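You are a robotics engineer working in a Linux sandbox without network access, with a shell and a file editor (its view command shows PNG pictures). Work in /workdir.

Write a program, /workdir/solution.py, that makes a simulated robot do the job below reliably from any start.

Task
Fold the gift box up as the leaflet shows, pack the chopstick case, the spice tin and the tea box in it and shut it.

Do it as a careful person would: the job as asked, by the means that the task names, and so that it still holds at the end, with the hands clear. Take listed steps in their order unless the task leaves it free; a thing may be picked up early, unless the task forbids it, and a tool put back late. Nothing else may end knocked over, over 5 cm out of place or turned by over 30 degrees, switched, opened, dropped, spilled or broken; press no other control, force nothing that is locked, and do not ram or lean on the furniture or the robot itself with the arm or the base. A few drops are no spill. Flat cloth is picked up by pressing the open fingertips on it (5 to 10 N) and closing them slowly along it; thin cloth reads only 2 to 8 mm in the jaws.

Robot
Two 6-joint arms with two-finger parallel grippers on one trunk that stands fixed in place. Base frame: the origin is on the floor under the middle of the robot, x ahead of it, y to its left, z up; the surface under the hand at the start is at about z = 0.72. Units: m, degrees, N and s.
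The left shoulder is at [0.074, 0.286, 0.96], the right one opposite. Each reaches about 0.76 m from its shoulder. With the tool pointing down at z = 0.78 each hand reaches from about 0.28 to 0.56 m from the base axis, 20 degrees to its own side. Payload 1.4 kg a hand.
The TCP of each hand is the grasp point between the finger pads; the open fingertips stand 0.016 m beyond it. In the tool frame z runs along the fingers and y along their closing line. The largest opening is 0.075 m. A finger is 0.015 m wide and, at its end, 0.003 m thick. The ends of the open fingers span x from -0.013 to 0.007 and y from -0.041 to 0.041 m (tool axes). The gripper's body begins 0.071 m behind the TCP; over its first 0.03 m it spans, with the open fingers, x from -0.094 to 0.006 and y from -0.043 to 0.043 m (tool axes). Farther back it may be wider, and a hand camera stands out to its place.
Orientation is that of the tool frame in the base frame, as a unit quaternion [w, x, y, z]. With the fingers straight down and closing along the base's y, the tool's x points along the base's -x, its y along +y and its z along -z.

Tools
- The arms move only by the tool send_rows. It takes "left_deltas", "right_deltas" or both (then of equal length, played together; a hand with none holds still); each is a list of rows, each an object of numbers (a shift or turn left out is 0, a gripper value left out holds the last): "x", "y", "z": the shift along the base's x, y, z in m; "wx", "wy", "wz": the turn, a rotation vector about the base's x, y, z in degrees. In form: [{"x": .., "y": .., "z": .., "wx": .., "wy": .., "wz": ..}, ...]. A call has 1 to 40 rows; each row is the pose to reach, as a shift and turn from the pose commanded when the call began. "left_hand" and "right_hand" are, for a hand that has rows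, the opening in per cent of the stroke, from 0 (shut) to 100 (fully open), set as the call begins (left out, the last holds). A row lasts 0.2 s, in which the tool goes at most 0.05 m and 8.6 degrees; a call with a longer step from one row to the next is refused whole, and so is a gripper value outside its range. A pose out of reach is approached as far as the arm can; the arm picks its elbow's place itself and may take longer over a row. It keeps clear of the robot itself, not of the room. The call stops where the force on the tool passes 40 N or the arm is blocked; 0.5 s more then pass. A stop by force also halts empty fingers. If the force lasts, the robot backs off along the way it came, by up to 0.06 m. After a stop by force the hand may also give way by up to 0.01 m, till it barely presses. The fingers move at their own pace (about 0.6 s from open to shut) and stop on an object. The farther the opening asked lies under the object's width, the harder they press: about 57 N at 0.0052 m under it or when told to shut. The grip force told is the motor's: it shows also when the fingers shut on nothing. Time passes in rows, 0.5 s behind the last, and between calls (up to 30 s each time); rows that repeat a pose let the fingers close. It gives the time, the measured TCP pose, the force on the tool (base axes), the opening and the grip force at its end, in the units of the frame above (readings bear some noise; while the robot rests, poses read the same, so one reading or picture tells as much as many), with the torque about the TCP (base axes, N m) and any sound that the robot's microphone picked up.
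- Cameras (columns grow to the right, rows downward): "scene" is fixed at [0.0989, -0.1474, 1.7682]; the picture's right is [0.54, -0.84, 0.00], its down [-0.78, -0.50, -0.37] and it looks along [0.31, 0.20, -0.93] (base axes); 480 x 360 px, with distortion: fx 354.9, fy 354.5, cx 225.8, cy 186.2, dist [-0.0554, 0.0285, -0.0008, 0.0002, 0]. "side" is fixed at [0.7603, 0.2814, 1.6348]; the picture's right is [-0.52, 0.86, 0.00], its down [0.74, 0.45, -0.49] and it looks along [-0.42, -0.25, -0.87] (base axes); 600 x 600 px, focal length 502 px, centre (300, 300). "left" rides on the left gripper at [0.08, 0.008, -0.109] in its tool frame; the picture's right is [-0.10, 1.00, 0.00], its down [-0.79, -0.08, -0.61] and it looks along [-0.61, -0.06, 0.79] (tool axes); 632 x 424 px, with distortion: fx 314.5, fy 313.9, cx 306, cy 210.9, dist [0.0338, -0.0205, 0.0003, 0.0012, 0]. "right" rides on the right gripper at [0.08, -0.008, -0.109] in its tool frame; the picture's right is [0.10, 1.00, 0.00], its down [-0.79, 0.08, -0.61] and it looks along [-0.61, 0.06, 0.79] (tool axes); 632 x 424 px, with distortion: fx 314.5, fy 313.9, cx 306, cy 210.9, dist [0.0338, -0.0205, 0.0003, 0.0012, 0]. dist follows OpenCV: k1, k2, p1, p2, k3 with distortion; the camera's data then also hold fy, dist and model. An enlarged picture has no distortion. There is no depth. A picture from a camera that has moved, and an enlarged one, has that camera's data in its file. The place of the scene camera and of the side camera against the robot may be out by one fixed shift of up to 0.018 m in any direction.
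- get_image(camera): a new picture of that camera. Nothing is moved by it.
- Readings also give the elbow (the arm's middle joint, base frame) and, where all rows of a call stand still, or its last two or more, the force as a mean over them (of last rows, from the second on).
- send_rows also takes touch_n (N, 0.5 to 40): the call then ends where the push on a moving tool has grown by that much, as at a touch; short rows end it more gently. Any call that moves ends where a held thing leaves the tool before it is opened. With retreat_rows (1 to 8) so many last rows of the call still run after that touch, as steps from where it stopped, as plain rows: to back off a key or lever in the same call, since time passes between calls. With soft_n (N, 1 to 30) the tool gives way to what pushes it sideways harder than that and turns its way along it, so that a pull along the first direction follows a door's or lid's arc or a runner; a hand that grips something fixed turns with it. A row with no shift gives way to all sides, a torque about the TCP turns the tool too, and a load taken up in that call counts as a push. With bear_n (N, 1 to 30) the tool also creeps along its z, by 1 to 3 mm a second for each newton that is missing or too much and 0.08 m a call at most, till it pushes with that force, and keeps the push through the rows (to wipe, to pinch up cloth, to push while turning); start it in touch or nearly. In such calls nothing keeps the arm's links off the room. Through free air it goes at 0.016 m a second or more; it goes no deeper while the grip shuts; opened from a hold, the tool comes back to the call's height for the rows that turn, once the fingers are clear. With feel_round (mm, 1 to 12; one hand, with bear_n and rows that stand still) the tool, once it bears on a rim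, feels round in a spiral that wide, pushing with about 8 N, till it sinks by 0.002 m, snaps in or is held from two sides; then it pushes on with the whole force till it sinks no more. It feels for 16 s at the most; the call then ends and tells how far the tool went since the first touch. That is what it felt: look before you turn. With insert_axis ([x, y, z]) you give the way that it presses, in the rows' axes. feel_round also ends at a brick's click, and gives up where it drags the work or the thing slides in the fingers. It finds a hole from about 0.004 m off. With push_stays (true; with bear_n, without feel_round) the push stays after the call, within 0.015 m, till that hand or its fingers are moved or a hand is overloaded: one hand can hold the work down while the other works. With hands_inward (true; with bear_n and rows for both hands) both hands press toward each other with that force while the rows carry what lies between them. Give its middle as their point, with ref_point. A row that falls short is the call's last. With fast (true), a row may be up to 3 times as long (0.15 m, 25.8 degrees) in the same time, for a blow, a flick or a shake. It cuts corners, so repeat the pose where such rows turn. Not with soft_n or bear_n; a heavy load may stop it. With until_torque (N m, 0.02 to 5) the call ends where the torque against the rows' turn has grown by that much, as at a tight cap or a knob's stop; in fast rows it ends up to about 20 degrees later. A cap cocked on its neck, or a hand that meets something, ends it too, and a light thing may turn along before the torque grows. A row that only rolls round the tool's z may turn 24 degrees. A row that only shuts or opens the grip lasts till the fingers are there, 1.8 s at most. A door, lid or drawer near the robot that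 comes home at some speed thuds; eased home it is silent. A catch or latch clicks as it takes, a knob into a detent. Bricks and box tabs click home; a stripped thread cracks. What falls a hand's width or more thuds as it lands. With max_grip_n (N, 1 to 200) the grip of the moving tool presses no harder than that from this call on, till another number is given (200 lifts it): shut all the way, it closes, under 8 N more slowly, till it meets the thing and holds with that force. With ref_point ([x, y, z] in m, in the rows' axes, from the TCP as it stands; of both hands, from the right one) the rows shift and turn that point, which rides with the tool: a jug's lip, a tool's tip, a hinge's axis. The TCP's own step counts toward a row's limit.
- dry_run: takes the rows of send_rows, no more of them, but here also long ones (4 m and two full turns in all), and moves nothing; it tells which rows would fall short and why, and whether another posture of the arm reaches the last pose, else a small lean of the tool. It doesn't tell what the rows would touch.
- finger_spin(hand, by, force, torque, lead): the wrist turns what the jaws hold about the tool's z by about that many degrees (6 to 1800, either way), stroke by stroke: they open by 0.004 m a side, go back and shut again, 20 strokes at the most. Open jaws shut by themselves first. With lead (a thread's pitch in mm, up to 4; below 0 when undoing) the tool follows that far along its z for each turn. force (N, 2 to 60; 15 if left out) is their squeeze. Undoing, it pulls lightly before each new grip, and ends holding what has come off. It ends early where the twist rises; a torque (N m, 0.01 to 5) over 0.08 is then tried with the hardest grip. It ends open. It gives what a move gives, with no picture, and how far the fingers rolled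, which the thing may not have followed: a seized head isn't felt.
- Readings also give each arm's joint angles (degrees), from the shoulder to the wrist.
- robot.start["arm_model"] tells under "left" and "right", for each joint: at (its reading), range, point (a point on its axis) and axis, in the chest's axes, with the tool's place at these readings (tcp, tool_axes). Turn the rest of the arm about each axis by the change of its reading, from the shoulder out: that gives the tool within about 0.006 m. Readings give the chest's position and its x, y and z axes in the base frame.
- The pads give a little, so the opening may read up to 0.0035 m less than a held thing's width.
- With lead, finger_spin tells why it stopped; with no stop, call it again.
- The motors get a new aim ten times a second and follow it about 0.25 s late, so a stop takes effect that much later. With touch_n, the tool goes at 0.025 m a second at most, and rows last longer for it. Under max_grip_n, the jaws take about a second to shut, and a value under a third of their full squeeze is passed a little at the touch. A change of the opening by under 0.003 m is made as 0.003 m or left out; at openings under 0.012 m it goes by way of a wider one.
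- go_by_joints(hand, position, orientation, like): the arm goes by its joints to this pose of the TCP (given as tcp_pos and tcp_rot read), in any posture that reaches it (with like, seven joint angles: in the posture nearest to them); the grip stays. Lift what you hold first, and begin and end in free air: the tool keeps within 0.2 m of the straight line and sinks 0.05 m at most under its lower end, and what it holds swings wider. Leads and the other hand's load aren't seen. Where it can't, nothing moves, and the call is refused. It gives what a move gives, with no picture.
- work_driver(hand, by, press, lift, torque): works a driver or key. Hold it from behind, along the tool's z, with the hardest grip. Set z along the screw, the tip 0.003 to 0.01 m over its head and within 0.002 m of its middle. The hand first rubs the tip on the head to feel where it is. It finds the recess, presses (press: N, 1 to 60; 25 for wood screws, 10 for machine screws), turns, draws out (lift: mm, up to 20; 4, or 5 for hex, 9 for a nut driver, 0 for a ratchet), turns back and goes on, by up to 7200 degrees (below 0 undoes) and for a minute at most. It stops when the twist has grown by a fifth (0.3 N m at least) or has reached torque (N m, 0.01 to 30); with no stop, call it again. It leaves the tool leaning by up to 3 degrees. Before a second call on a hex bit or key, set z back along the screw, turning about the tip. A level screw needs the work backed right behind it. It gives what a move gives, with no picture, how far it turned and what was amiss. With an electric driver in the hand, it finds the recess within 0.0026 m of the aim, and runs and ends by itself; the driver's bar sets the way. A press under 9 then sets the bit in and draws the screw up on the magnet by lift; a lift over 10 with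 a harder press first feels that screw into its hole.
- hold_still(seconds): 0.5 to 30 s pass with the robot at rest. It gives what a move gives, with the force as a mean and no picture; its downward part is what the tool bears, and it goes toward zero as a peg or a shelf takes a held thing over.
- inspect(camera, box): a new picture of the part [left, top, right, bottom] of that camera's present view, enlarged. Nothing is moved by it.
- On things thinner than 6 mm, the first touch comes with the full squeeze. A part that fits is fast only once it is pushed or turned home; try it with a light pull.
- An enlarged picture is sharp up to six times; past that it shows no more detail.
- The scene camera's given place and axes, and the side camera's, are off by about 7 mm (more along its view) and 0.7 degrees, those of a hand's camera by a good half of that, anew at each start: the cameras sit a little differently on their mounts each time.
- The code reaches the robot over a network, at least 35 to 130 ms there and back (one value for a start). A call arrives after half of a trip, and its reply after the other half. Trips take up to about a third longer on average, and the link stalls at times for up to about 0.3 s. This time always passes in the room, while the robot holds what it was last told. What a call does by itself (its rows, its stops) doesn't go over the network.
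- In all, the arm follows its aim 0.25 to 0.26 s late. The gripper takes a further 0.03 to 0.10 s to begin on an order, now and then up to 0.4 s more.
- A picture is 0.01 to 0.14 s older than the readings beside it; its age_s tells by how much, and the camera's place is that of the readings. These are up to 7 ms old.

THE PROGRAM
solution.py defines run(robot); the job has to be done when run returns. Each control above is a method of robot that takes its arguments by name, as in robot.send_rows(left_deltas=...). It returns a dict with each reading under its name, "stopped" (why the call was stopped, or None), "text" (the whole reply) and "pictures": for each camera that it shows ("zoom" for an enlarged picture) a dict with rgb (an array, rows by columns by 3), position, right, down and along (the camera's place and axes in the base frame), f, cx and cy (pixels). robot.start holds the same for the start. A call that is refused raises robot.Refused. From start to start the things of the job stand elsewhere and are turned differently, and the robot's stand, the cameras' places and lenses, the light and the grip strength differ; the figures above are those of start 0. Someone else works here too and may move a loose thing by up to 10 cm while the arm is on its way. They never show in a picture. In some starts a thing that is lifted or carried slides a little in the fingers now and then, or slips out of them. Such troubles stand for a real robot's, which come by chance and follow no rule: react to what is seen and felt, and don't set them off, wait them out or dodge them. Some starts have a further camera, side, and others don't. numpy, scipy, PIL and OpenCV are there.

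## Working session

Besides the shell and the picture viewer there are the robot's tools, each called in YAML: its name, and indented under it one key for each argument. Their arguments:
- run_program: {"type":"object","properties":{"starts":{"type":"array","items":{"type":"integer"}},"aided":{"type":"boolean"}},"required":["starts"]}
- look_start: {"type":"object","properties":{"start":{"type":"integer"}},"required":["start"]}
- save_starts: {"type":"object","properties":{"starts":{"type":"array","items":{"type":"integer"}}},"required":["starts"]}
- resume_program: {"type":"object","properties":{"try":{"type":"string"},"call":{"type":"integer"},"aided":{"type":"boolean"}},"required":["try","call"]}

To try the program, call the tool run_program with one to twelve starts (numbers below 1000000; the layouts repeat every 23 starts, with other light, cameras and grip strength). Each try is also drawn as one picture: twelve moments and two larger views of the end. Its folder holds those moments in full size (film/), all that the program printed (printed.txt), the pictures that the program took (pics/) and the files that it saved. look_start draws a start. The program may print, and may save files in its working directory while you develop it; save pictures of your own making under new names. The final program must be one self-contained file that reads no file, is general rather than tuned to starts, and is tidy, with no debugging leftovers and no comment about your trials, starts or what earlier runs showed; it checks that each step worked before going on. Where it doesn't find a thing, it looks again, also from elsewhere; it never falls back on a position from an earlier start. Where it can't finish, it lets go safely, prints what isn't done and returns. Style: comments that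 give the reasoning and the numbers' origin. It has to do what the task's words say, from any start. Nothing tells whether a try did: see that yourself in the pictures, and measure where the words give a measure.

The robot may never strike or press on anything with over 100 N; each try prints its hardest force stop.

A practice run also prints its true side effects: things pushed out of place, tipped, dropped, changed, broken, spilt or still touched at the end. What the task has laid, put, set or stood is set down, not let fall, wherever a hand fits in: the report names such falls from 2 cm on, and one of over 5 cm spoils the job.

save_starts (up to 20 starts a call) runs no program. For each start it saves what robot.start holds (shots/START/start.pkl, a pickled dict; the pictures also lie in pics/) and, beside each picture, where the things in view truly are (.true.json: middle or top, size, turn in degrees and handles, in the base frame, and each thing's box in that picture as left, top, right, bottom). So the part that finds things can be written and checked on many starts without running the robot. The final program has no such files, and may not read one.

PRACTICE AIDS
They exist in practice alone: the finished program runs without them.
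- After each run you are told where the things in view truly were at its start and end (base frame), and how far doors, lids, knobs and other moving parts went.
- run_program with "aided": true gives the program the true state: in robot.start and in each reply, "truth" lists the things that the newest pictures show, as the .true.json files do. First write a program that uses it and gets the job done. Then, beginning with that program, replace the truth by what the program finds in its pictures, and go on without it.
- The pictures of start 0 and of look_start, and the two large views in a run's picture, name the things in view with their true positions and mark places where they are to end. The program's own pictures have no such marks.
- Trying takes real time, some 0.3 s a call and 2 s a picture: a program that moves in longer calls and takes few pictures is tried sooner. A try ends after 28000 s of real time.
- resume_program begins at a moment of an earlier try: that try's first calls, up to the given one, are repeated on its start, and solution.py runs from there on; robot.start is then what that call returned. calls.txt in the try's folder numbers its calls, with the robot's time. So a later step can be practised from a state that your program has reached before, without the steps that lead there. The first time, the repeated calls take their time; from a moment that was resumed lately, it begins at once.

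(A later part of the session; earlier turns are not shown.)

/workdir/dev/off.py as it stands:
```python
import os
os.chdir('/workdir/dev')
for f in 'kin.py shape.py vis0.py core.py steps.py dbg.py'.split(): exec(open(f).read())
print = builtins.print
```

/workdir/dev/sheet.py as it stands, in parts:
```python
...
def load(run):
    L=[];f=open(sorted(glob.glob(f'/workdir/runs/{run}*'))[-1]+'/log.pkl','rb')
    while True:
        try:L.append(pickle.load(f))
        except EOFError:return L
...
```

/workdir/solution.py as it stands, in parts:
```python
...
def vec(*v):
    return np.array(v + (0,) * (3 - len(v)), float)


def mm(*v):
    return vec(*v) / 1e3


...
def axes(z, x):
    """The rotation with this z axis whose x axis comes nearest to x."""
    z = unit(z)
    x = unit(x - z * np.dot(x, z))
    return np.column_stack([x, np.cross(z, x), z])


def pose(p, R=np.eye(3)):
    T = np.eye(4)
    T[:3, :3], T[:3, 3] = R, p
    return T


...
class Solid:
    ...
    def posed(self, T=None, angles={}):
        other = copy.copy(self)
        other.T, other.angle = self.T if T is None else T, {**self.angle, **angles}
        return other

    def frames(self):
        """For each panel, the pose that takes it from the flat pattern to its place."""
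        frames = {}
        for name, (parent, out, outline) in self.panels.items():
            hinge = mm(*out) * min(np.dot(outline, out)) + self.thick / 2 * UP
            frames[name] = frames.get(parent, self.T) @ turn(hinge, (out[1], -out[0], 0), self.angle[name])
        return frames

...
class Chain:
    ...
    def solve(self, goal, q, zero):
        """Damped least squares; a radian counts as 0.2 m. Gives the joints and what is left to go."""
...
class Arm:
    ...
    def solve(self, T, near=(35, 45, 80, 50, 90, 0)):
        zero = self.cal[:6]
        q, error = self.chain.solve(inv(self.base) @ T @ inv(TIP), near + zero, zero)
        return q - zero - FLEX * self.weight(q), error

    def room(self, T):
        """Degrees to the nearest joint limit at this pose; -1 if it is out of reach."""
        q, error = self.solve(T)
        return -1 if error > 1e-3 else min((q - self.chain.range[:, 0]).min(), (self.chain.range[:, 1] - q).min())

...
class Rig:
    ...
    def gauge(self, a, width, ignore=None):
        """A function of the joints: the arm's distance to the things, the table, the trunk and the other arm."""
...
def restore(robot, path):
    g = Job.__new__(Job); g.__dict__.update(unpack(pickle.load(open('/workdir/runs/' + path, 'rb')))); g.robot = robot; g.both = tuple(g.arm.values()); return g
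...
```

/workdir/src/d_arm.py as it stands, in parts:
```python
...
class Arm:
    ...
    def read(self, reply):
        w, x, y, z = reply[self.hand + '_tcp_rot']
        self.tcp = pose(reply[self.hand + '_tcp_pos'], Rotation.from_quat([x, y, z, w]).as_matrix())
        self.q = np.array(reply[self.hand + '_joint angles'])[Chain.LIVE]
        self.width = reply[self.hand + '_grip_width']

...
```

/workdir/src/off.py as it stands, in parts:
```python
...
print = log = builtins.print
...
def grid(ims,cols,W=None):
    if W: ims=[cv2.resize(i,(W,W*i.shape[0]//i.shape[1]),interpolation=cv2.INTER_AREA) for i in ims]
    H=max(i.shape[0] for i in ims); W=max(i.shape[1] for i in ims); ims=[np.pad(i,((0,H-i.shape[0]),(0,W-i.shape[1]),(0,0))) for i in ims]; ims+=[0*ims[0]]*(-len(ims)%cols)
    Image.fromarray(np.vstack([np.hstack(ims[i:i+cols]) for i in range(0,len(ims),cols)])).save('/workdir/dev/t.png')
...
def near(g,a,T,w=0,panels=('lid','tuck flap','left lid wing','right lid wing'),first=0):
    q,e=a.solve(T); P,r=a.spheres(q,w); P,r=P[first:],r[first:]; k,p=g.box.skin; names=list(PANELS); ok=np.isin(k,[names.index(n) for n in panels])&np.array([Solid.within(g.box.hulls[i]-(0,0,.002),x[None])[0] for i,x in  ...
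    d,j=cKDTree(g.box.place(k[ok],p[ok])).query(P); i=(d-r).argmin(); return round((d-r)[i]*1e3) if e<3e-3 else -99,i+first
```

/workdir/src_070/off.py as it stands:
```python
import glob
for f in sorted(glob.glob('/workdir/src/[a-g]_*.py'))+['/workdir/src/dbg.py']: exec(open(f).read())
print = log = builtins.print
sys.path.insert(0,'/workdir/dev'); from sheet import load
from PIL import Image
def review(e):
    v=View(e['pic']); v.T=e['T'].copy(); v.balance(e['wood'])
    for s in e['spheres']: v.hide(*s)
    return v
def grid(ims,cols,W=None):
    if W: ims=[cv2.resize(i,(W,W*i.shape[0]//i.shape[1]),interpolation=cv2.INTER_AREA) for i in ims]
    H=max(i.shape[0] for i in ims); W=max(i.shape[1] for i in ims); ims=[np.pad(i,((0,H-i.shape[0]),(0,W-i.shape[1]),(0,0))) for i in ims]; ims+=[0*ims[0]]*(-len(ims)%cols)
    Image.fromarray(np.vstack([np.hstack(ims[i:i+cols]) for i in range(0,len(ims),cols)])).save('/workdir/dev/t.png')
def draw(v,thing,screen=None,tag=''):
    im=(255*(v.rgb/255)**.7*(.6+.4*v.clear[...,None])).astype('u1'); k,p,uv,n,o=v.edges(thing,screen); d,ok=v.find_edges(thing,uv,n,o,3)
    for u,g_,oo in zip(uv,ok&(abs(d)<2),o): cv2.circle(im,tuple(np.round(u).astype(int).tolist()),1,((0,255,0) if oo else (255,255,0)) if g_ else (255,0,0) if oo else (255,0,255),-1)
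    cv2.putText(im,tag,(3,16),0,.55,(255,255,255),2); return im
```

run_program:
  starts: [0,1,2,5,7,9]
  aided: true

```text
start 0: the program ran to its end; ended at 623 s after 338 calls; force stops 0; side effects: none; picture: runs/080_start0/film.png
truly, at the start (base frame, m): gift box middle [0.45, -0.078, 0.721], turned 14.0 degrees; chopstick case middle [0.241, 0.301, 0.728], turned 122.0 degrees; gift box inside top [0.449, -0.075, 0.722], turned 14.0 degrees; spice tin middle [0.323, -0.272, 0.729], turned -18.0 degrees; tea box middle [0.417, -0.412, 0.729], turned -19.0 degrees; gift box left lid wing middle [0.306, 0.066, 0.721], turned to 0.0 degrees (shut 90.0, open 0.0); gift box left back ear middle [0.32, -0.022, 0.721], turned to 0.0 degrees (shut 90.0, open 0.0); gift box lid middle [0.409, 0.09, 0.721], turned to -0.0 degrees (shut 90.0, open 0.0); gift box left front ear middle [0.36, -0.188, 0.721], turned to -0.0 degrees (shut 90.0, open 0.0); gift box left wall top middle [0.299, -0.115, 0.721], turned to 0.0 degrees (shut 90.0, open 0.0); gift box left outer wall middle [0.331, -0.107, 0.721], turned to -0.0 degrees (shut 90.0, open 0.0); gift box back wall middle [0.429, 0.006, 0.721], turned to -0.0 degrees (shut 90.0, open 0.0); gift box left inner wall middle [0.267, -0.123, 0.721], turned to 0.0 degrees (shut 90.0, open 0.0); gift box tuck flap middle [0.389, 0.17, 0.721], turned to -0.0 degrees (shut 90.0, open 0.0); gift box front wall middle [0.471, -0.163, 0.721], turned to 0.0 degrees (shut 90.0, open 0.0); gift box right lid wing middle [0.512, 0.116, 0.721], turned to 0.0 degrees (shut 90.0, open 0.0)
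truly, at the end (base frame, m): gift box middle [0.404, -0.014, 0.721], turned -2.0 degrees; chopstick case middle [0.364, 0.37, 0.728], turned -180.0 degrees; gift box inside top [0.404, -0.01, 0.722], turned -2.0 degrees; spice tin middle [0.544, -0.369, 0.729], turned 0.0 degrees; tea box middle [0.417, -0.412, 0.729], turned -19.0 degrees; gift box tuck flap middle [0.411, 0.24, 0.73], turned to 19.8 degrees (shut 90.0, open 0.0); gift box left lid wing middle [0.303, 0.163, 0.721], turned to 0.1 degrees (shut 90.0, open 0.0); gift box lid middle [0.409, 0.159, 0.721], turned to -0.1 degrees (shut 90.0, open 0.0)
truly, parts that move: gift box left lid wing turns from 90 (shut) to 0 (open) degrees: 0 at the start, 0 to 0.1 on the way, 0.1 at the end; gift box left back ear turns from 90 (shut) to 0 (open) degrees: 0 at the start, 0 to 0.2 on the way, 0.2 at the end; gift box lid turns from 90 (shut) to 0 (open) degrees: -0 at the start, -0.1 to 0.2 on the way, -0.1 at the end; gift box left front ear turns from 90 (shut) to 0 (open) degrees: -0 at the start, -0 to 0.9 on the way, 0.5 at the end; gift box left wall top turns from 90 (shut) to 0 (open) degrees: 0 at the start, 0 to 0.3 on the way, 0.3 at the end; gift box left outer wall turns from 90 (shut) to 0 (open) degrees: -0 at the start, -0 to 0.3 on the way, 0.2 at the end; gift box back wall turns from 90 (shut) to 0 (open) degrees: -0 at the start, -0.4 to 0.1 on the way, 0 at the end; gift box left inner wall turns from 90 (shut) to 0 (open) degrees: 0 at the start, 0 to 0.3 on the way, 0.3 at the end

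start 1: the program ran to its end; ended at 332 s after 184 calls; force stops 0; side effects: none; picture: runs/080_start1/film.png
truly, at the start (base frame, m): gift box middle [0.495, -0.05, 0.721], turned 31.0 degrees; chopstick case middle [0.486, 0.221, 0.728], turned -20.0 degrees; gift box inside top [0.493, -0.046, 0.722], turned 31.0 degrees; spice tin middle [0.547, -0.363, 0.729], turned -9.0 degrees; tea box middle [0.386, -0.374, 0.729], turned -160.0 degrees; gift box left lid wing middle [0.314, 0.044, 0.721], turned to 0.0 degrees (shut 90.0, open 0.0); gift box lid middle [0.405, 0.098, 0.721], turned to -0.0 degrees (shut 90.0, open 0.0); gift box left back ear middle [0.354, -0.036, 0.721], turned to 0.0 degrees (shut 90.0, open 0.0); gift box tuck flap middle [0.362, 0.169, 0.721], turned to -0.0 degrees (shut 90.0, open 0.0); gift box back wall middle [0.449, 0.025, 0.721], turned to -0.0 degrees (shut 90.0, open 0.0); gift box left inner wall middle [0.334, -0.147, 0.721], turned to 0.0 degrees (shut 90.0, open 0.0); gift box left outer wall middle [0.39, -0.113, 0.721], turned to -0.0 degrees (shut 90.0, open 0.0); gift box right lid wing middle [0.495, 0.154, 0.721], turned to 0.0 degrees (shut 90.0, open 0.0); gift box left wall top middle [0.362, -0.13, 0.721], turned to 0.0 degrees (shut 90.0, open 0.0); gift box left front ear middle [0.442, -0.182, 0.721], turned to -0.0 degrees (shut 90.0, open 0.0); gift box right back ear middle [0.547, 0.082, 0.721], turned to 0.0 degrees (shut 90.0, open 0.0)
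truly, at the end (base frame, m): gift box middle [0.4, 0.026, 0.721], turned -2.0 degrees; chopstick case middle [0.489, 0.366, 0.728], turned -1.0 degrees; gift box inside top [0.4, 0.03, 0.722], turned -2.0 degrees; spice tin middle [0.547, -0.363, 0.729], turned -9.0 degrees; tea box middle [0.386, -0.374, 0.729], turned -160.0 degrees; gift box tuck flap middle [0.407, 0.279, 0.731], turned to 21.5 degrees (shut 90.0, open 0.0); gift box left lid wing middle [0.299, 0.203, 0.721], turned to 0.1 degrees (shut 90.0, open 0.0); gift box lid middle [0.405, 0.198, 0.721], turned to 0.0 degrees (shut 90.0, open 0.0)
truly, parts that move: gift box left lid wing turns from 90 (shut) to 0 (open) degrees: 0 at the start, 0 to 0.1 on the way, 0.1 at the end; gift box lid turns from 90 (shut) to 0 (open) degrees: -0 at the start, -0 to -0 on the way, 0 at the end; gift box left back ear turns from 90 (shut) to 0 (open) degrees: 0 at the start, 0 to 0.1 on the way, 0.1 at the end; gift box tuck flap turns from 90 (shut) to 0 (open) degrees: -0 at the start, -0 to 49.6 on the way, 21.5 at the end; gift box back wall turns from 90 (shut) to 0 (open) degrees: -0 at the start, -0 to -0 on the way, -0 at the end; gift box left inner wall turns from 90 (shut) to 0 (open) degrees: 0 at the start, 0 to 0 on the way, 0 at the end; gift box left outer wall turns from 90 (shut) to 0 (open) degrees: -0 at the start, -0 to 0.2 on the way, 0.2 at the end; gift box right lid wing turns from 90 (shut) to 0 (open) degrees: 0 at the start, 0 to 0.1 on the way, 0.1 at the end

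start 2: the program ran to its end; ended at 497 s after 283 calls; force stops 0; side effects: none; picture: runs/080_start2/film.png
truly, at the start (base frame, m): gift box middle [0.433, -0.024, 0.721], turned -174.0 degrees; chopstick case middle [0.48, 0.209, 0.728], turned 40.0 degrees; gift box inside top [0.433, -0.028, 0.722], turned -174.0 degrees; spice tin middle [0.451, -0.385, 0.729], turned -95.0 degrees; tea box middle [0.365, -0.458, 0.729], turned 43.0 degrees; gift box right lid wing middle [0.348, -0.209, 0.721], turned to 0.0 degrees (shut 90.0, open 0.0); gift box right back ear middle [0.33, -0.122, 0.721], turned to 0.0 degrees (shut 90.0, open 0.0); gift box tuck flap middle [0.462, -0.278, 0.721], turned to -0.0 degrees (shut 90.0, open 0.0); gift box lid middle [0.453, -0.196, 0.721], turned to -0.0 degrees (shut 90.0, open 0.0); gift box back wall middle [0.443, -0.111, 0.721], turned to -0.0 degrees (shut 90.0, open 0.0); gift box right inner wall middle [0.246, -0.045, 0.721], turned to 0.0 degrees (shut 90.0, open 0.0); gift box right wall top middle [0.279, -0.042, 0.721], turned to 0.0 degrees (shut 90.0, open 0.0); gift box right outer wall middle [0.312, -0.038, 0.721], turned to -0.0 degrees (shut 90.0, open 0.0); gift box left lid wing middle [0.558, -0.185, 0.721], turned to 0.0 degrees (shut 90.0, open 0.0); gift box left back ear middle [0.555, -0.096, 0.721], turned to 0.0 degrees (shut 90.0, open 0.0); gift box front wall middle [0.423, 0.062, 0.721], turned to 0.0 degrees (shut 90.0, open 0.0)
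truly, at the end (base frame, m): gift box middle [0.393, 0.08, 0.721], turned -176.0 degrees; chopstick case middle [0.475, 0.372, 0.728], turned 0.0 degrees; gift box inside top [0.393, 0.076, 0.722], turned -176.0 degrees; spice tin middle [0.451, -0.385, 0.729], turned -95.0 degrees; tea box middle [0.365, -0.458, 0.729], turned 43.0 degrees; gift box right front ear middle [0.276, 0.143, 0.746], turned to 0.1 degrees (shut 90.0, open 0.0); gift box front wall middle [0.389, 0.151, 0.748], turned to 60.1 degrees (shut 90.0, open 0.0); gift box tuck flap middle [0.409, -0.173, 0.732], turned to 22.9 degrees (shut 90.0, open 0.0)
truly, parts that move: gift box right lid wing turns from 90 (shut) to 0 (open) degrees: 0 at the start, 0 to 0.1 on the way, 0.1 at the end; gift box right back ear turns from 90 (shut) to 0 (open) degrees: 0 at the start, 0 to 0.1 on the way, 0.1 at the end; gift box tuck flap turns from 90 (shut) to 0 (open) degrees: -0 at the start, -0 to 52.3 on the way, 22.9 at the end; gift box lid turns from 90 (shut) to 0 (open) degrees: -0 at the start, -0.5 to 0.7 on the way, -0 at the end; gift box back wall turns from 90 (shut) to 0 (open) degrees: -0 at the start, -2 to 0.1 on the way, -0 at the end; gift box right inner wall turns from 90 (shut) to 0 (open) degrees: 0 at the start, 0 to 0 on the way, 0 at the end; gift box right wall top turns from 90 (shut) to 0 (open) degrees: 0 at the start, 0 to 0.1 on the way, 0.1 at the end; gift box right outer wall turns from 90 (shut) to 0 (open) degrees: -0 at the start, -0 to 0.2 on the way, 0 at the end

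start 5: the program ran to its end; ended at 882 s after 451 calls; force stops 0; side effects: none; picture: runs/080_start5/film.png
truly, at the start (base frame, m): gift box middle [0.355, -0.066, 0.721], turned -177.0 degrees; chopstick case middle [0.447, 0.12, 0.728], turned 0.0 degrees; gift box inside top [0.356, -0.07, 0.722], turned -177.0 degrees; spice tin middle [0.294, -0.393, 0.729], turned -86.0 degrees; tea box middle [0.413, -0.488, 0.729], turned 20.0 degrees; gift box tuck flap middle [0.368, -0.321, 0.721], turned to -0.0 degrees (shut 90.0, open 0.0); gift box right lid wing middle [0.258, -0.245, 0.721], turned to 0.0 degrees (shut 90.0, open 0.0); gift box lid middle [0.364, -0.239, 0.721], turned to -0.0 degrees (shut 90.0, open 0.0); gift box right front ear middle [0.238, 0.014, 0.721], turned to -0.0 degrees (shut 90.0, open 0.0); gift box right outer wall middle [0.233, -0.072, 0.721], turned to -0.0 degrees (shut 90.0, open 0.0); gift box front wall middle [0.351, 0.021, 0.721], turned to 0.0 degrees (shut 90.0, open 0.0); gift box right wall top middle [0.2, -0.074, 0.721], turned to -0.0 degrees (shut 90.0, open 0.0); gift box right inner wall middle [0.167, -0.075, 0.721], turned to -0.0 degrees (shut 90.0, open 0.0); gift box right back ear middle [0.246, -0.157, 0.721], turned to 0.0 degrees (shut 90.0, open 0.0); gift box back wall middle [0.36, -0.153, 0.721], turned to -0.0 degrees (shut 90.0, open 0.0); gift box left lid wing middle [0.469, -0.235, 0.721], turned to 0.0 degrees (shut 90.0, open 0.0)
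truly, at the end (base frame, m): gift box middle [0.389, -0.003, 0.721], turned -93.0 degrees; chopstick case middle [0.398, -0.003, 0.748], turned -94.0 degrees; gift box inside top [0.393, -0.003, 0.722], turned -93.0 degrees; spice tin middle [0.4, 0.028, 0.731], turned -3.0 degrees; tea box middle [0.398, -0.037, 0.731], turned -4.0 degrees
truly, parts that move: gift box tuck flap turns from 90 (shut) to 0 (open) degrees: -0 at the start, -0 to 63.9 on the way, 26.4 at the end; gift box right lid wing turns from 90 (shut) to 0 (open) degrees: 0 at the start, 0 to 168.5 on the way, 92.9 at the end; gift box lid turns from 90 (shut) to 0 (open) degrees: -0 at the start, -20.2 to 88.2 on the way, 63.6 at the end; gift box right front ear turns from 90 (shut) to 0 (open) degrees: -0 at the start, -18.2 to 166.6 on the way, 89.5 at the end; gift box right outer wall turns from 90 (shut) to 0 (open) degrees: -0 at the start, -0 to 90.5 on the way, 89.6 at the end; gift box front wall turns from 90 (shut) to 0 (open) degrees: 0 at the start, -0.1 to 148.7 on the way, 90.9 at the end; gift box right wall top turns from 90 (shut) to 0 (open) degrees: -0 at the start, -0 to 102.8 on the way, 88.3 at the end; gift box right inner wall turns from 90 (shut) to 0 (open) degrees: -0 at the start, -0 to 110.2 on the way, 91.8 at the end

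start 7: the program ran to its end; ended at 872 s after 455 calls; force stops 0; side effects: none; picture: runs/080_start7/film.png
truly, at the start (base frame, m): gift box middle [0.429, -0.045, 0.721], turned -125.0 degrees; chopstick case middle [0.494, 0.314, 0.728], turned 161.0 degrees; gift box inside top [0.433, -0.047, 0.722], turned -125.0 degrees; spice tin middle [0.351, -0.319, 0.729], turned 116.0 degrees; tea box middle [0.598, -0.392, 0.729], turned 30.0 degrees; gift box front wall middle [0.358, 0.005, 0.721], turned to 0.0 degrees (shut 90.0, open 0.0); gift box right back ear middle [0.434, -0.186, 0.721], turned to 0.0 degrees (shut 90.0, open 0.0); gift box left front ear middle [0.424, 0.097, 0.721], turned to -0.0 degrees (shut 90.0, open 0.0); gift box right inner wall middle [0.321, -0.199, 0.721], turned to 0.0 degrees (shut 90.0, open 0.0); gift box right lid wing middle [0.511, -0.231, 0.721], turned to 0.0 degrees (shut 90.0, open 0.0); gift box right wall top middle [0.34, -0.172, 0.721], turned to 0.0 degrees (shut 90.0, open 0.0); gift box right outer wall middle [0.359, -0.145, 0.721], turned to -0.0 degrees (shut 90.0, open 0.0); gift box right front ear middle [0.294, -0.089, 0.721], turned to -0.0 degrees (shut 90.0, open 0.0); gift box left outer wall middle [0.499, 0.055, 0.721], turned to -0.0 degrees (shut 90.0, open 0.0); gift box left wall top middle [0.518, 0.082, 0.721], turned to 0.0 degrees (shut 90.0, open 0.0); gift box back wall middle [0.501, -0.095, 0.721], turned to -0.0 degrees (shut 90.0, open 0.0)
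truly, at the end (base frame, m): gift box middle [0.387, 0.001, 0.721], turned -90.0 degrees; chopstick case middle [0.398, -0.001, 0.748], turned 91.0 degrees; gift box inside top [0.391, 0.001, 0.722], turned -90.0 degrees; spice tin middle [0.396, 0.03, 0.731], turned -179.0 degrees; tea box middle [0.397, -0.031, 0.731], turned 0.0 degrees
truly, parts that move: gift box front wall turns from 90 (shut) to 0 (open) degrees: 0 at the start, 0 to 150.4 on the way, 90.9 at the end; gift box right back ear turns from 90 (shut) to 0 (open) degrees: 0 at the start, -2.9 to 161.4 on the way, 89.5 at the end; gift box left front ear turns from 90 (shut) to 0 (open) degrees: -0 at the start, -23 to 169.6 on the way, 89.5 at the end; gift box right inner wall turns from 90 (shut) to 0 (open) degrees: 0 at the start, 0 to 109.6 on the way, 91.2 at the end; gift box right lid wing turns from 90 (shut) to 0 (open) degrees: 0 at the start, 0 to 172 on the way, 95 at the end; gift box right wall top turns from 90 (shut) to 0 (open) degrees: 0 at the start, 0 to 102.5 on the way, 88.9 at the end; gift box right outer wall turns from 90 (shut) to 0 (open) degrees: -0 at the start, -0 to 90.4 on the way, 89.6 at the end; gift box right front ear turns from 90 (shut) to 0 (open) degrees: -0 at the start, -23 to 165.2 on the way, 89.5 at the end

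start 9: the program ran to its end; ended at 940 s after 496 calls; force stops 0; side effects: none; picture: runs/080_start9/film.png
truly, at the start (base frame, m): gift box middle [0.379, 0.047, 0.721], turned -126.0 degrees; chopstick case middle [0.343, 0.406, 0.728], turned 27.0 degrees; gift box inside top [0.382, 0.045, 0.722], turned -126.0 degrees; spice tin middle [0.344, -0.327, 0.729], turned -81.0 degrees; tea box middle [0.45, -0.306, 0.729], turned 99.0 degrees; gift box left front ear middle [0.377, 0.189, 0.721], turned to -0.0 degrees (shut 90.0, open 0.0); gift box front wall middle [0.309, 0.098, 0.721], turned to 0.0 degrees (shut 90.0, open 0.0); gift box left outer wall middle [0.451, 0.146, 0.721], turned to -0.0 degrees (shut 90.0, open 0.0); gift box right back ear middle [0.381, -0.095, 0.721], turned to 0.0 degrees (shut 90.0, open 0.0); gift box left wall top middle [0.471, 0.172, 0.721], turned to 0.0 degrees (shut 90.0, open 0.0); gift box right inner wall middle [0.268, -0.105, 0.721], turned to 0.0 degrees (shut 90.0, open 0.0); gift box right lid wing middle [0.457, -0.141, 0.721], turned to 0.0 degrees (shut 90.0, open 0.0); gift box right wall top middle [0.287, -0.078, 0.721], turned to 0.0 degrees (shut 90.0, open 0.0); gift box right outer wall middle [0.307, -0.052, 0.721], turned to -0.0 degrees (shut 90.0, open 0.0); gift box left inner wall middle [0.49, 0.199, 0.721], turned to 0.0 degrees (shut 90.0, open 0.0); gift box left back ear middle [0.515, 0.088, 0.721], turned to 0.0 degrees (shut 90.0, open 0.0)
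truly, at the end (base frame, m): gift box middle [0.391, -0.003, 0.721], turned -88.0 degrees; chopstick case middle [0.403, -0.002, 0.748], turned -91.0 degrees; gift box inside top [0.395, -0.003, 0.722], turned -88.0 degrees; spice tin middle [0.392, 0.026, 0.731], turned -8.0 degrees; tea box middle [0.398, -0.035, 0.731], turned -178.0 degrees
truly, parts that move: gift box left front ear turns from 90 (shut) to 0 (open) degrees: -0 at the start, -16.9 to 172 on the way, 89.5 at the end; gift box front wall turns from 90 (shut) to 0 (open) degrees: 0 at the start, 0 to 148.3 on the way, 91.1 at the end; gift box left outer wall turns from 90 (shut) to 0 (open) degrees: -0 at the start, -0 to 90.4 on the way, 89.6 at the end; gift box right back ear turns from 90 (shut) to 0 (open) degrees: 0 at the start, -4.6 to 155.7 on the way, 89.5 at the end; gift box left wall top turns from 90 (shut) to 0 (open) degrees: 0 at the start, 0 to 103.6 on the way, 88.4 at the end; gift box right inner wall turns from 90 (shut) to 0 (open) degrees: 0 at the start, 0 to 106.8 on the way, 91.3 at the end; gift box right lid wing turns from 90 (shut) to 0 (open) degrees: 0 at the start, 0 to 166.6 on the way, 92.3 at the end; gift box right wall top turns from 90 (shut) to 0 (open) degrees: 0 at the start, 0 to 103.4 on the way, 88.8 at the end
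```

```bash
cd /workdir && S='[012]' FROM='T cal' src/l 'locate|^drag|taken|over|put' | cut -c1-130 | awk '/==/{n=0} n++<17'; S='[579]' FROM='T cal' src/l | grep -E "==|lifted|^!|^[a-z_]+:|Failed" | grep -v "click\|held thing"; S='[579]' FROM='T wings' src/l
```

```text
== 080_start0
CHECKPOINT cal 46 t=95 10:49:56
#111 lifted -1 L [1 268 42] e[-3 1 -5] R [-2 152 -2] e[-2 4 -4]
#121 lifted 25 L [29 24 -1] e[1 0 -3] R [24 -55 37] e[-8 44 -15]
#130 lifted 23 L [29 27 -1] e[1 3 -3] R [23 -47 37] e[-9 52 -15]
edges: the box has been moved
#173 lifted 20 L [27 21 -1] e[-1 -3 -3] R [25 -52 42] e[-6 46 -10]
#182 lifted 24 L [28 20 -1] e[0 -4 -3] R [24 -49 37] e[-8 50 -15]
#191 lifted 21 L [29 20 0] e[1 -4 -2] R [26 -60 42] e[-5 39 -10]
#200 lifted 29 L [28 20 0] e[0 -4 -2] R [20 -48 30] e[-12 51 -22]
#209 lifted 17 L [31 22 0] e[3 -2 -2] R [23 -48 44] e[-9 51 -8]
#218 lifted 29 L [27 21 -1] e[-1 -3 -3] R [21 -49 31] e[-10 50 -21]
edges: the edge slips off the finger
#252 lifted 26 L [33 21 -1] e[5 -3 -3] R [22 -56 36] e[-10 43 -16]
#261 lifted 23 L [29 20 -1] e[1 -4 -3] R [26 -48 39] e[-6 51 -13]
#270 lifted 26 L [27 16 -2] e[-1 -8 -4] R [26 -60 37] e[-6 39 -15]
#279 lifted 30 L [31 24 -1] e[4 0 -3] R [21 -49 31] e[-10 50 -21]
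== 080_start1
CHECKPOINT cal 45 t=95 10:50:10
#86 lifted -1 L [3 267 43] e[-1 0 -4] R [-5 153 -3] e[-5 5 -5]
#96 lifted 23 L [27 20 -1] e[-1 -4 -3] R [23 -53 37] e[-9 45 -15]
#105 lifted 22 L [28 20 -1] e[0 -4 -3] R [23 -47 37] e[-9 51 -14]
#114 lifted 21 L [26 18 -1] e[-2 -6 -3] R [24 -61 41] e[-8 38 -11]
#123 lifted 12 L [31 24 -1] e[3 0 -3] R [28 -83 41] e[-4 15 -11]
edges: the box has been moved
edges: the box has been moved
edges: the box has been moved
edges: the box has been moved
[('run', 1480), ('attempt', 1005), ('edges', 1096), ('drag', 1058), ('recheck', 826)] Failed('the box has been moved')
== 080_start2
CHECKPOINT cal 45 t=84 10:50:00
#86 lifted -2 L [4 155 -2] e[4 7 -4] R [0 265 44] e[4 -2 -3]
#96 lifted 23 L [-27 -53 38] e[5 46 -14] R [-28 22 -2] e[-1 -2 -4]
#105 lifted 30 L [-22 -46 30] e[10 52 -22] R [-27 22 -2] e[1 -2 -4]
#114 lifted 8 L [-33 -90 44] e[-1 8 -8] R [-29 22 -2] e[-1 -2 -4]
edges: the box has been moved
edges: the box has been moved
#161 lifted 12 L [-30 -80 46] e[2 19 -6] R [-27 22 -2] e[1 -2 -4]
#170 lifted 26 L [-27 -53 36] e[5 46 -16] R [-26 17 -2] e[2 -7 -4]
#179 lifted 16 L [-31 -65 40] e[1 34 -12] R [-26 17 -2] e[1 -7 -4]
#188 lifted 8 L [-26 -57 36] e[6 42 -16] R [-28 17 -2] e[0 -7 -4]
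#197 lifted 24 L [-27 -61 38] e[5 38 -14] R [-28 16 -2] e[0 -8 -4]
#206 lifted 13 L [-25 -59 35] e[7 40 -17] R [-28 18 -2] e[0 -6 -4]
edges: the edge slips off the finger
#228 lifted 14 L [-28 -61 38] e[4 38 -14] R [-26 15 -2] e[1 -9 -4]
#237 lifted 30 L [-26 -58 32] e[6 41 -20] R [-28 19 -2] e[0 -5 -4]
== 080_start5
#104 lifted -2 L [5 151 -3] e[5 4 -5] R [-1 264 44] e[3 -3 -2]
#114 lifted 25 L [-26 -55 36] e[6 44 -16] R [-29 23 -2] e[-1 -1 -4]
#123 lifted 21 L [-27 -45 40] e[5 54 -12] R [-26 24 -2] e[2 0 -4]
#132 lifted 8 L [-29 -91 43] e[2 7 -9] R [-28 25 -2] e[0 1 -4]
#141 lifted 24 L [-27 -51 36] e[5 48 -16] R [-25 17 -2] e[3 -7 -4]
#150 lifted 3 L [-30 -59 37] e[2 39 -15] R [-26 17 -2] e[2 -7 -4]
== 080_start7
#111 lifted -3 L [4 154 -2] e[4 6 -4] R [-2 266 44] e[2 -1 -3]
#121 lifted 27 L [-23 -56 35] e[9 43 -17] R [-26 20 -1] e[2 -4 -3]
#130 lifted 28 L [-21 -51 32] e[11 47 -20] R [-27 22 -2] e[1 -2 -4]
#139 lifted 16 L [-24 -55 46] e[8 44 -6] R [-25 23 -2] e[3 -1 -3]
#148 lifted 29 L [-21 -51 32] e[10 48 -19] R [-28 19 -2] e[0 -5 -4]
#157 lifted -0 L [-31 -101 46] e[1 -2 -6] R [-26 16 -2] e[2 -8 -4]
== 080_start9
edges: the spice tin has been moved
edges: the box is not where and as it should be
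edges: the box is not where and as it should be
#168 lifted -2 L [3 154 -3] e[3 6 -5] R [-2 264 44] e[2 -3 -3]
#178 lifted 27 L [-26 -56 35] e[6 42 -17] R [-27 23 -2] e[1 -1 -4]
#187 lifted 29 L [-20 -47 32] e[12 52 -20] R [-28 25 -2] e[0 1 -4]
#196 lifted -1 L [-31 -101 47] e[1 -2 -5] R [-25 15 -2] e[3 -9 -4]
== 080_start5
CHECKPOINT wings 432 t=837 11:06:34
#435 locate 124 0.91 err [-0.6 0.5 -0.1]
#437 shut R [0 42 213] e[2 -2 -3] w56 | llw=94 lid=-2 rlw=93 tf=64 | box 397 -1 -91
#439 shut R [-4 13 145] e[-2 -7 1] w56 | llw=94 lid=40 rlw=93 tf=31 | box 397 -1 -91
#441 shut R [-1 12 135] e[1 4 -2] w46 | llw=94 lid=42 rlw=93 tf=31 | box 397 -1 -91
#443 shut R [0 -26 97] e[2 -3 -3] w37 | llw=94 lid=73 rlw=93 tf=31 | box 389 -3 -93
#445 shut R [1 -33 81] e[3 2 -3] w37 | llw=94 lid=79 rlw=93 tf=31 | box 389 -3 -93
#447 shut R [3 -47 64] e[5 -4 3] w48 | llw=94 lid=88 rlw=93 tf=26 | box 389 -3 -93
#451 locate 122 0.80 err [-0.5 -0.5 0.5] lid 90
CHECKPOINT shut 451 t=882 11:07:32
== 080_start7
CHECKPOINT wings 436 t=827 11:06:08
#439 locate 77 0.76 err [-0.2 -0.3 -0.1]
#441 shut R [-1 44 215] e[1 -1 -1] w56 | llw=94 lwt=88 lid=-2 rlw=95 tf=62 | box 405 3 -90
#443 shut R [-3 19 144] e[-2 0 1] w56 | liw=93 llw=94 lwt=88 lid=40 rlw=95 tf=30 | box 405 3 -90
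#445 shut R [2 13 134] e[3 6 -3] w46 | llw=94 lwt=88 lid=44 rlw=95 tf=30 | box 405 3 -90
#447 shut R [2 -26 97] e[4 -2 -2] w37 | llw=94 lwt=88 lid=73 rlw=95 tf=30 | box 393 1 -92
#449 shut R [0 -35 81] e[1 1 -2] w37 | llw=94 lwt=88 lid=80 rlw=95 tf=30 | box 389 1 -90
#451 shut R [6 -45 65] e[7 -1 5] w48 | llw=94 lwt=88 lid=88 rlw=95 tf=21 | box 387 1 -90
#455 locate 109 0.76 err [-0. -0.5 0.3] lid 90
CHECKPOINT shut 455 t=872 11:07:06
== 080_start9
CHECKPOINT wings 477 t=896 11:07:14
#480 locate 97 0.79 err [-0.9 0.7 0. ]
#482 shut R [-1 48 216] e[1 -1 -1] w56 | llw=91 lid=-4 rlw=92 tf=63 | box 403 -4 -91
#484 shut R [-2 11 143] e[0 -8 0] w56 | llw=91 lid=43 rlw=92 tf=30 | box 403 -4 -91
#486 shut R [0 11 135] e[2 4 -2] w46 | llw=91 lid=44 rlw=92 tf=30 | box 403 -4 -91
#488 shut R [0 -27 98] e[2 -2 -2] w37 | llw=91 lid=73 rlw=92 tf=30 | box 391 -3 -89
#490 shut R [2 -34 81] e[3 2 -3] w37 | llw=91 lid=80 rlw=92 tf=30 | box 391 -3 -89
#492 shut R [4 -46 65] e[6 -2 4] w48 | llw=91 lid=89 rlw=92 tf=23 | box 391 -3 -89
#496 locate 113 0.56 err [-0.1 1. -0.4] lid 90
CHECKPOINT shut 496 t=940 11:08:10
```

```bash
cd /workdir
sed -n '/T wings/,$p' runs/070_start4/out.txt | cut -c1-150 | head -5; grep -B1 -h "T wings" runs/070_start4/out.txt runs/080*/out.txt; grep -h "locate.*[fb]e [0-9-]*/.*[fb]e " runs/080*/out.txt | grep " fw "; python3 - <<'E'
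exec(open('/workdir/src/off.py').read())
ims=[]
for r in '070_start4','080_start5','080_start7','080_start9':
    ims+=[(255*(e['pic']['rgb']/255)**.7).astype('u1') for e in load(r) if e['tag']=='shut' and 'cam' not in e][:2]
grid(ims,4,380)
E
```

```text
CHECKPOINT wings 463 t=778 09:12:05
#465 locate 72 0.67 err [-0.3 1.8 0.1]
#467 shut R [-1 44 215] e[1 1 0] w56 | llw=93 lid=-3 rlw=92 tf=67 | box 415 -6 -91
#469 shut R [-1 26 144] e[1 -3 -3] w56 | llw=93 lid=10 rlw=92 tf=118 | box 415 -6 -91
#471 shut R [0 18 140] e[1 2 -2] w46 | llw=93 lid=9 rlw=92 tf=122 | box 415 -6 -91
#463 locate 211 0.62 err [-0.2 1.8 0.1] lid -3/nan tf 13/nan llw 96/nan
CHECKPOINT wings 463 t=778 09:12:05
--
#432 locate 409 0.76 err [-0.4 -0.2 -0.2] fw 89/90 bw 90/90 lid -8/-9 tf 18/19 llw 96/94
CHECKPOINT wings 432 t=837 11:06:34
--
#436 locate 383 0.83 err [-0.2 -0.2 -0.4] fw 90/91 bw 91/91 lid -9/-9 tf 19/21 llw 95/94
CHECKPOINT wings 436 t=827 11:06:08
--
#477 locate 430 0.79 err [-0.3 0.6 0. ] fw 90/90 bw 91/91 lid -11/-11 tf 23/24 llw 93/91
CHECKPOINT wings 477 t=896 11:07:14
#203 locate 282 0.92 err [-0.5 -0.3 0.2] fw 90/82 lfe 0/-7 rfe 0/-7
#218 locate 602 0.80 err [-0.3 0.5 0.1] fw 82/83 bw 66/65 lid -8/-7 tf 19/20 lfe 99/96 lbe 90/88 rfe 0/-7
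#238 locate 598 0.85 err [-0.6 -0.4 0.4] fw 81/80 bw 66/66 lid -7/-7 tf 18/20 lfe 99/87 rfe 94/92 rbe 93/92
#210 locate 317 0.94 err [0.1 -0.2 -0.1] fw 90/84 lfe 0/-10 rfe 0/-10
#225 locate 664 0.88 err [0.3 -0.5 -0.4] fw 83/83 bw 64/64 lid -7/-8 tf 17/18 lfe 94/94 lbe 85/86 rfe 0/-10
#245 locate 607 0.90 err [-0.1 -0.8 -0.2] fw 79/80 bw 65/65 lid -7/-8 tf 17/18 lfe 94/82 rfe 90/92 rbe 90/91
#249 locate 283 0.85 err [-0.3 -0.1 0.1] fw 90/81 lfe 0/-5 rfe 0/-5
#264 locate 641 0.85 err [-0.2 -0.5 -0.1] fw 80/81 bw 66/67 lid -10/-9 tf 21/18 lfe 95/96 lbe 89/89 rfe 0/-5
#284 locate 609 0.86 err [-0.1 -0. 0.1] fw 78/79 bw 66/66 lid -9/-9 tf 18/19 lfe 95/87 rfe 91/92 rbe 87/88
```

View /workdir/dev/t.png

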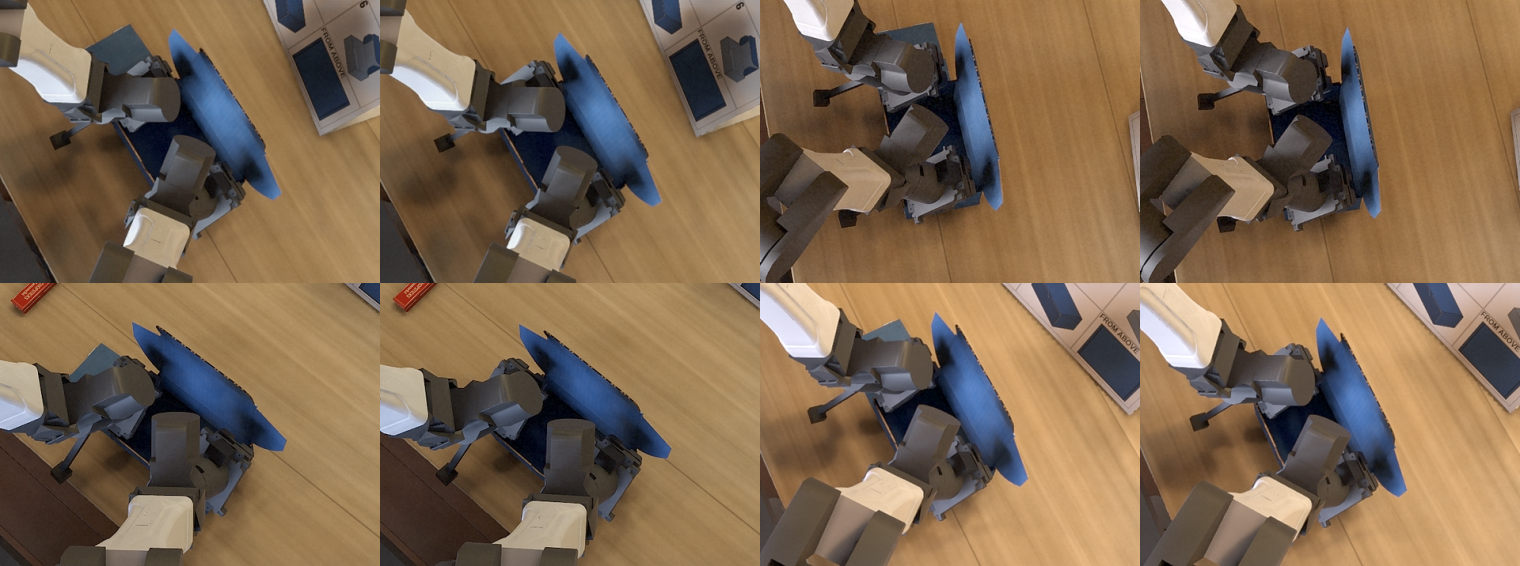

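```bash
cd /workdir && grep -ln -i "twist" dev/*.py; f=$(ls runs/061_start4/ | head -20); echo $f; grep -h -i "twist" runs/061_start4/out.txt | cut -c1-220; grep -h -B12 -A8 -i "twist" $(grep -ln -i "twist" dev/*.py | head -1) | cut -c1-220 | head -50
```

```text
calls.txt cp_wings.pkl film film.png log.pkl out.txt pics printed.txt solution.py
#308 twist L [-117 51 123] e[-1 2 -1] Fz0 R [ 53 34 172] e[ 1 -4 -3] Fz6 | llw=92 lid=-4 rlw=90 tf=88 | box 408 -9 -89 tilt 0
```

```bash
cd /workdir && grep -B32 -A8 "'twist'" runs/061_start4/solution.py | grep -v "^ *$" | cut -c1-200 | grep -iE "grip|twist|tuck|def " ; grep -A5 twist runs/061_start4/out.txt | cut -c1-200; cd src; cat > t7.py <<'E'
exec(open('/workdir/src/off.py').read())
g=restore(None,'080_start7/cp_wings.pkl')
for s,wing in (1,0),(1,93):
  h=g.arm[-s]
  for zx,zy,x,r in ((.87,-.5,52,262),(.77,-.64,45,262),(.95,-.3,55,265)):
    out=[]
    for tf in 20,40,60,80,100,115:
        g.box=g.box.posed(angles={'tuck flap':tf,'left lid wing':wing})
        T=g.box.frames()['tuck flap']@pose(mm(-x*s,r,.8),axes((zx*s,zy,0),vec(0,1)))
        out.append((tf,round(h.room(T)),round(g.gauge(h,0)(h.solve(T)[0])[2]*1e3),*[near(g,h,T,w,('lid','left lid wing'))[0] for w in (0,.03)]))
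    print(wing,zy,*out)
E
python3 t7.py
```

```text
        self.move({a: a.wanted}); self.move({a: a.wanted}, grip={a: .03}, rest=2); self.move({a: self.rise(a, 80)})
    def frame(self, panel, **angles):
    def hold_tuck(self, a):
        s = -a.s; G = pose(vec(52 * s, 262, .8) / 1e3, axes((-.87 * s, -.5, 0), (0, 1, 0))); T = self.frame('tuck flap') @ G
        self.move({a: T}, grip={a: 0}, rest=5, max_grip_n=20); self.move({a: (T, -8 * UP)}); say(self, 'tuck held', at=(0, .05, .12))
    def back_off(self, a, width):
        self.move({a: a.wanted}); self.move({a: a.wanted}, grip={a: width}, rest=2); self.move({a: a.wanted @ pose(-.05 * UP)}, v=.1)
    def wing(self, s, fold=165):
        def spot(angle, width, d=35, force=0):
            w = 35 * np.sin(rad(d)) + 2; self.move({a: spot(d, w, force=2)}, grip={a: w / 1e3}, v=.08, rest=10 * (d == fold)); say(self, 'pinch', at=at)
        self.move({a: spot(140, 28)}, grip={a: .028}, v=.1, rest=0)
        self.move({a: [spot(115, 45), spot(90, 45), spot(50, 45, 50)]}, grip={a: .045}, v=.08); say(self, 'free', at=at)
    def shut(self):
        self.hold_tuck(L); self.wing(1); self.back_off(L, .04); self.locate()
        G = self.hold_tuck(R); self.wing(-1); checkpoint(self, 'wings')
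        self.tuck(G)
    def tuck(self, G):
        self.move({R: [(self.frame('tuck flap', tuck_flap=t) @ G, -4 * UP) for t in np.linspace(self.angle['tuck flap'], 92, 6)]}, w=25); say(self, 'twist', at=at)
        def guide(lid, tuck, off=0, force=0, r=36):
            F = self.frame('tuck flap', lid=lid, tuck_flap=tuck); way = unit((1, np.interp(lid, [0, 45], [.3, 1]), 0))
#308 twist L [-117 51 123] e[-1 2 -1] Fz0 R [ 53 34 172] e[ 1 -4 -3] Fz6 | llw=92 lid=-4 rlw=90 tf=88 | box 408 -9 -89 tilt 0
#311 guide L [-14 36 178] e[ 1 -2 -1] Fz3 R [ 52 34 172] e[ 0 -4 -3] Fz5 | bw=90 llw=92 lid=-4 rlw=90 tf=89 | box 408 -9 -89 tilt 0
#315 handed L [-14 35 175] e[ 1 -3 -5] Fz4 R [ 96 15 182] e[0 1 4] Fz-4 | bw=91 llw=92 lid=5 rlw=87 tf=51 | box 399 -15 -86 tilt 0
#317 lid L [-27 -19 129] e[-12 -4 -16] Fz-1 R [ 95 14 182] e[0 1 4] Fz-4 | bw=91 llw=92 lid=2 rlw=87 tf=50 | box 324 -25 -62 tilt 0
#319 lid L [-14 -34 122] e[1 5 5] Fz8 R [ 95 14 182] e[0 1 4] Fz-4 | bw=91 llw=92 lid=20 rlw=87 tf=64 | box 331 -29 -60 tilt 0
#321 lid L [-14 -38 104] e[1 9 4] Fz5 R [ 95 14 182] e[0 1 4] Fz-5 | bw=91 fw=90 llw=92 lid=38 rlw=88 tf=52 | box 350 -17 -58 tilt 0
0 -0.5 (20, 12, 117, 29, 31) (40, 14, 121, 24, 24) (60, 18, 119, 18, 16) (80, 14, 98, 12, 7) (100, -1, 87, -99, -99) (115, -1, 99, -99, -99)
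0 -0.64 (20, 12, 120, 34, 37) (40, 13, 125, 32, 35) (60, 17, 124, 31, 30) (80, 13, 76, 23, 21) (100, -1, 70, -99, -99) (115, -1, 84, -99, -99)
0 -0.3 (20, 7, 111, 13, 17) (40, 11, 113, 7, 9) (60, 17, 111, 4, 1) (80, 16, 105, 3, -7) (100, -1, 97, -99, -99) (115, -1, 96, -99, -99)
93 -0.5 (20, 12, 117, 29, 32) (40, 14, 121, 28, 27) (60, 18, 119, 25, 15) (80, 14, 98, 14, 4) (100, -1, 87, -99, -99) (115, -1, 99, -99, -99)
93 -0.64 (20, 12, 120, 34, 37) (40, 13, 125, 32, 30) (60, 17, 124, 27, 20) (80, 13, 76, 19, 7) (100, -1, 70, -99, -99) (115, -1, 84, -99, -99)
93 -0.3 (20, 7, 111, 23, 27) (40, 11, 113, 22, 22) (60, 17, 111, 21, 13) (80, 16, 105, 12, 1) (100, -1, 97, -99, -99) (115, -1, 96, -99, -99)
```

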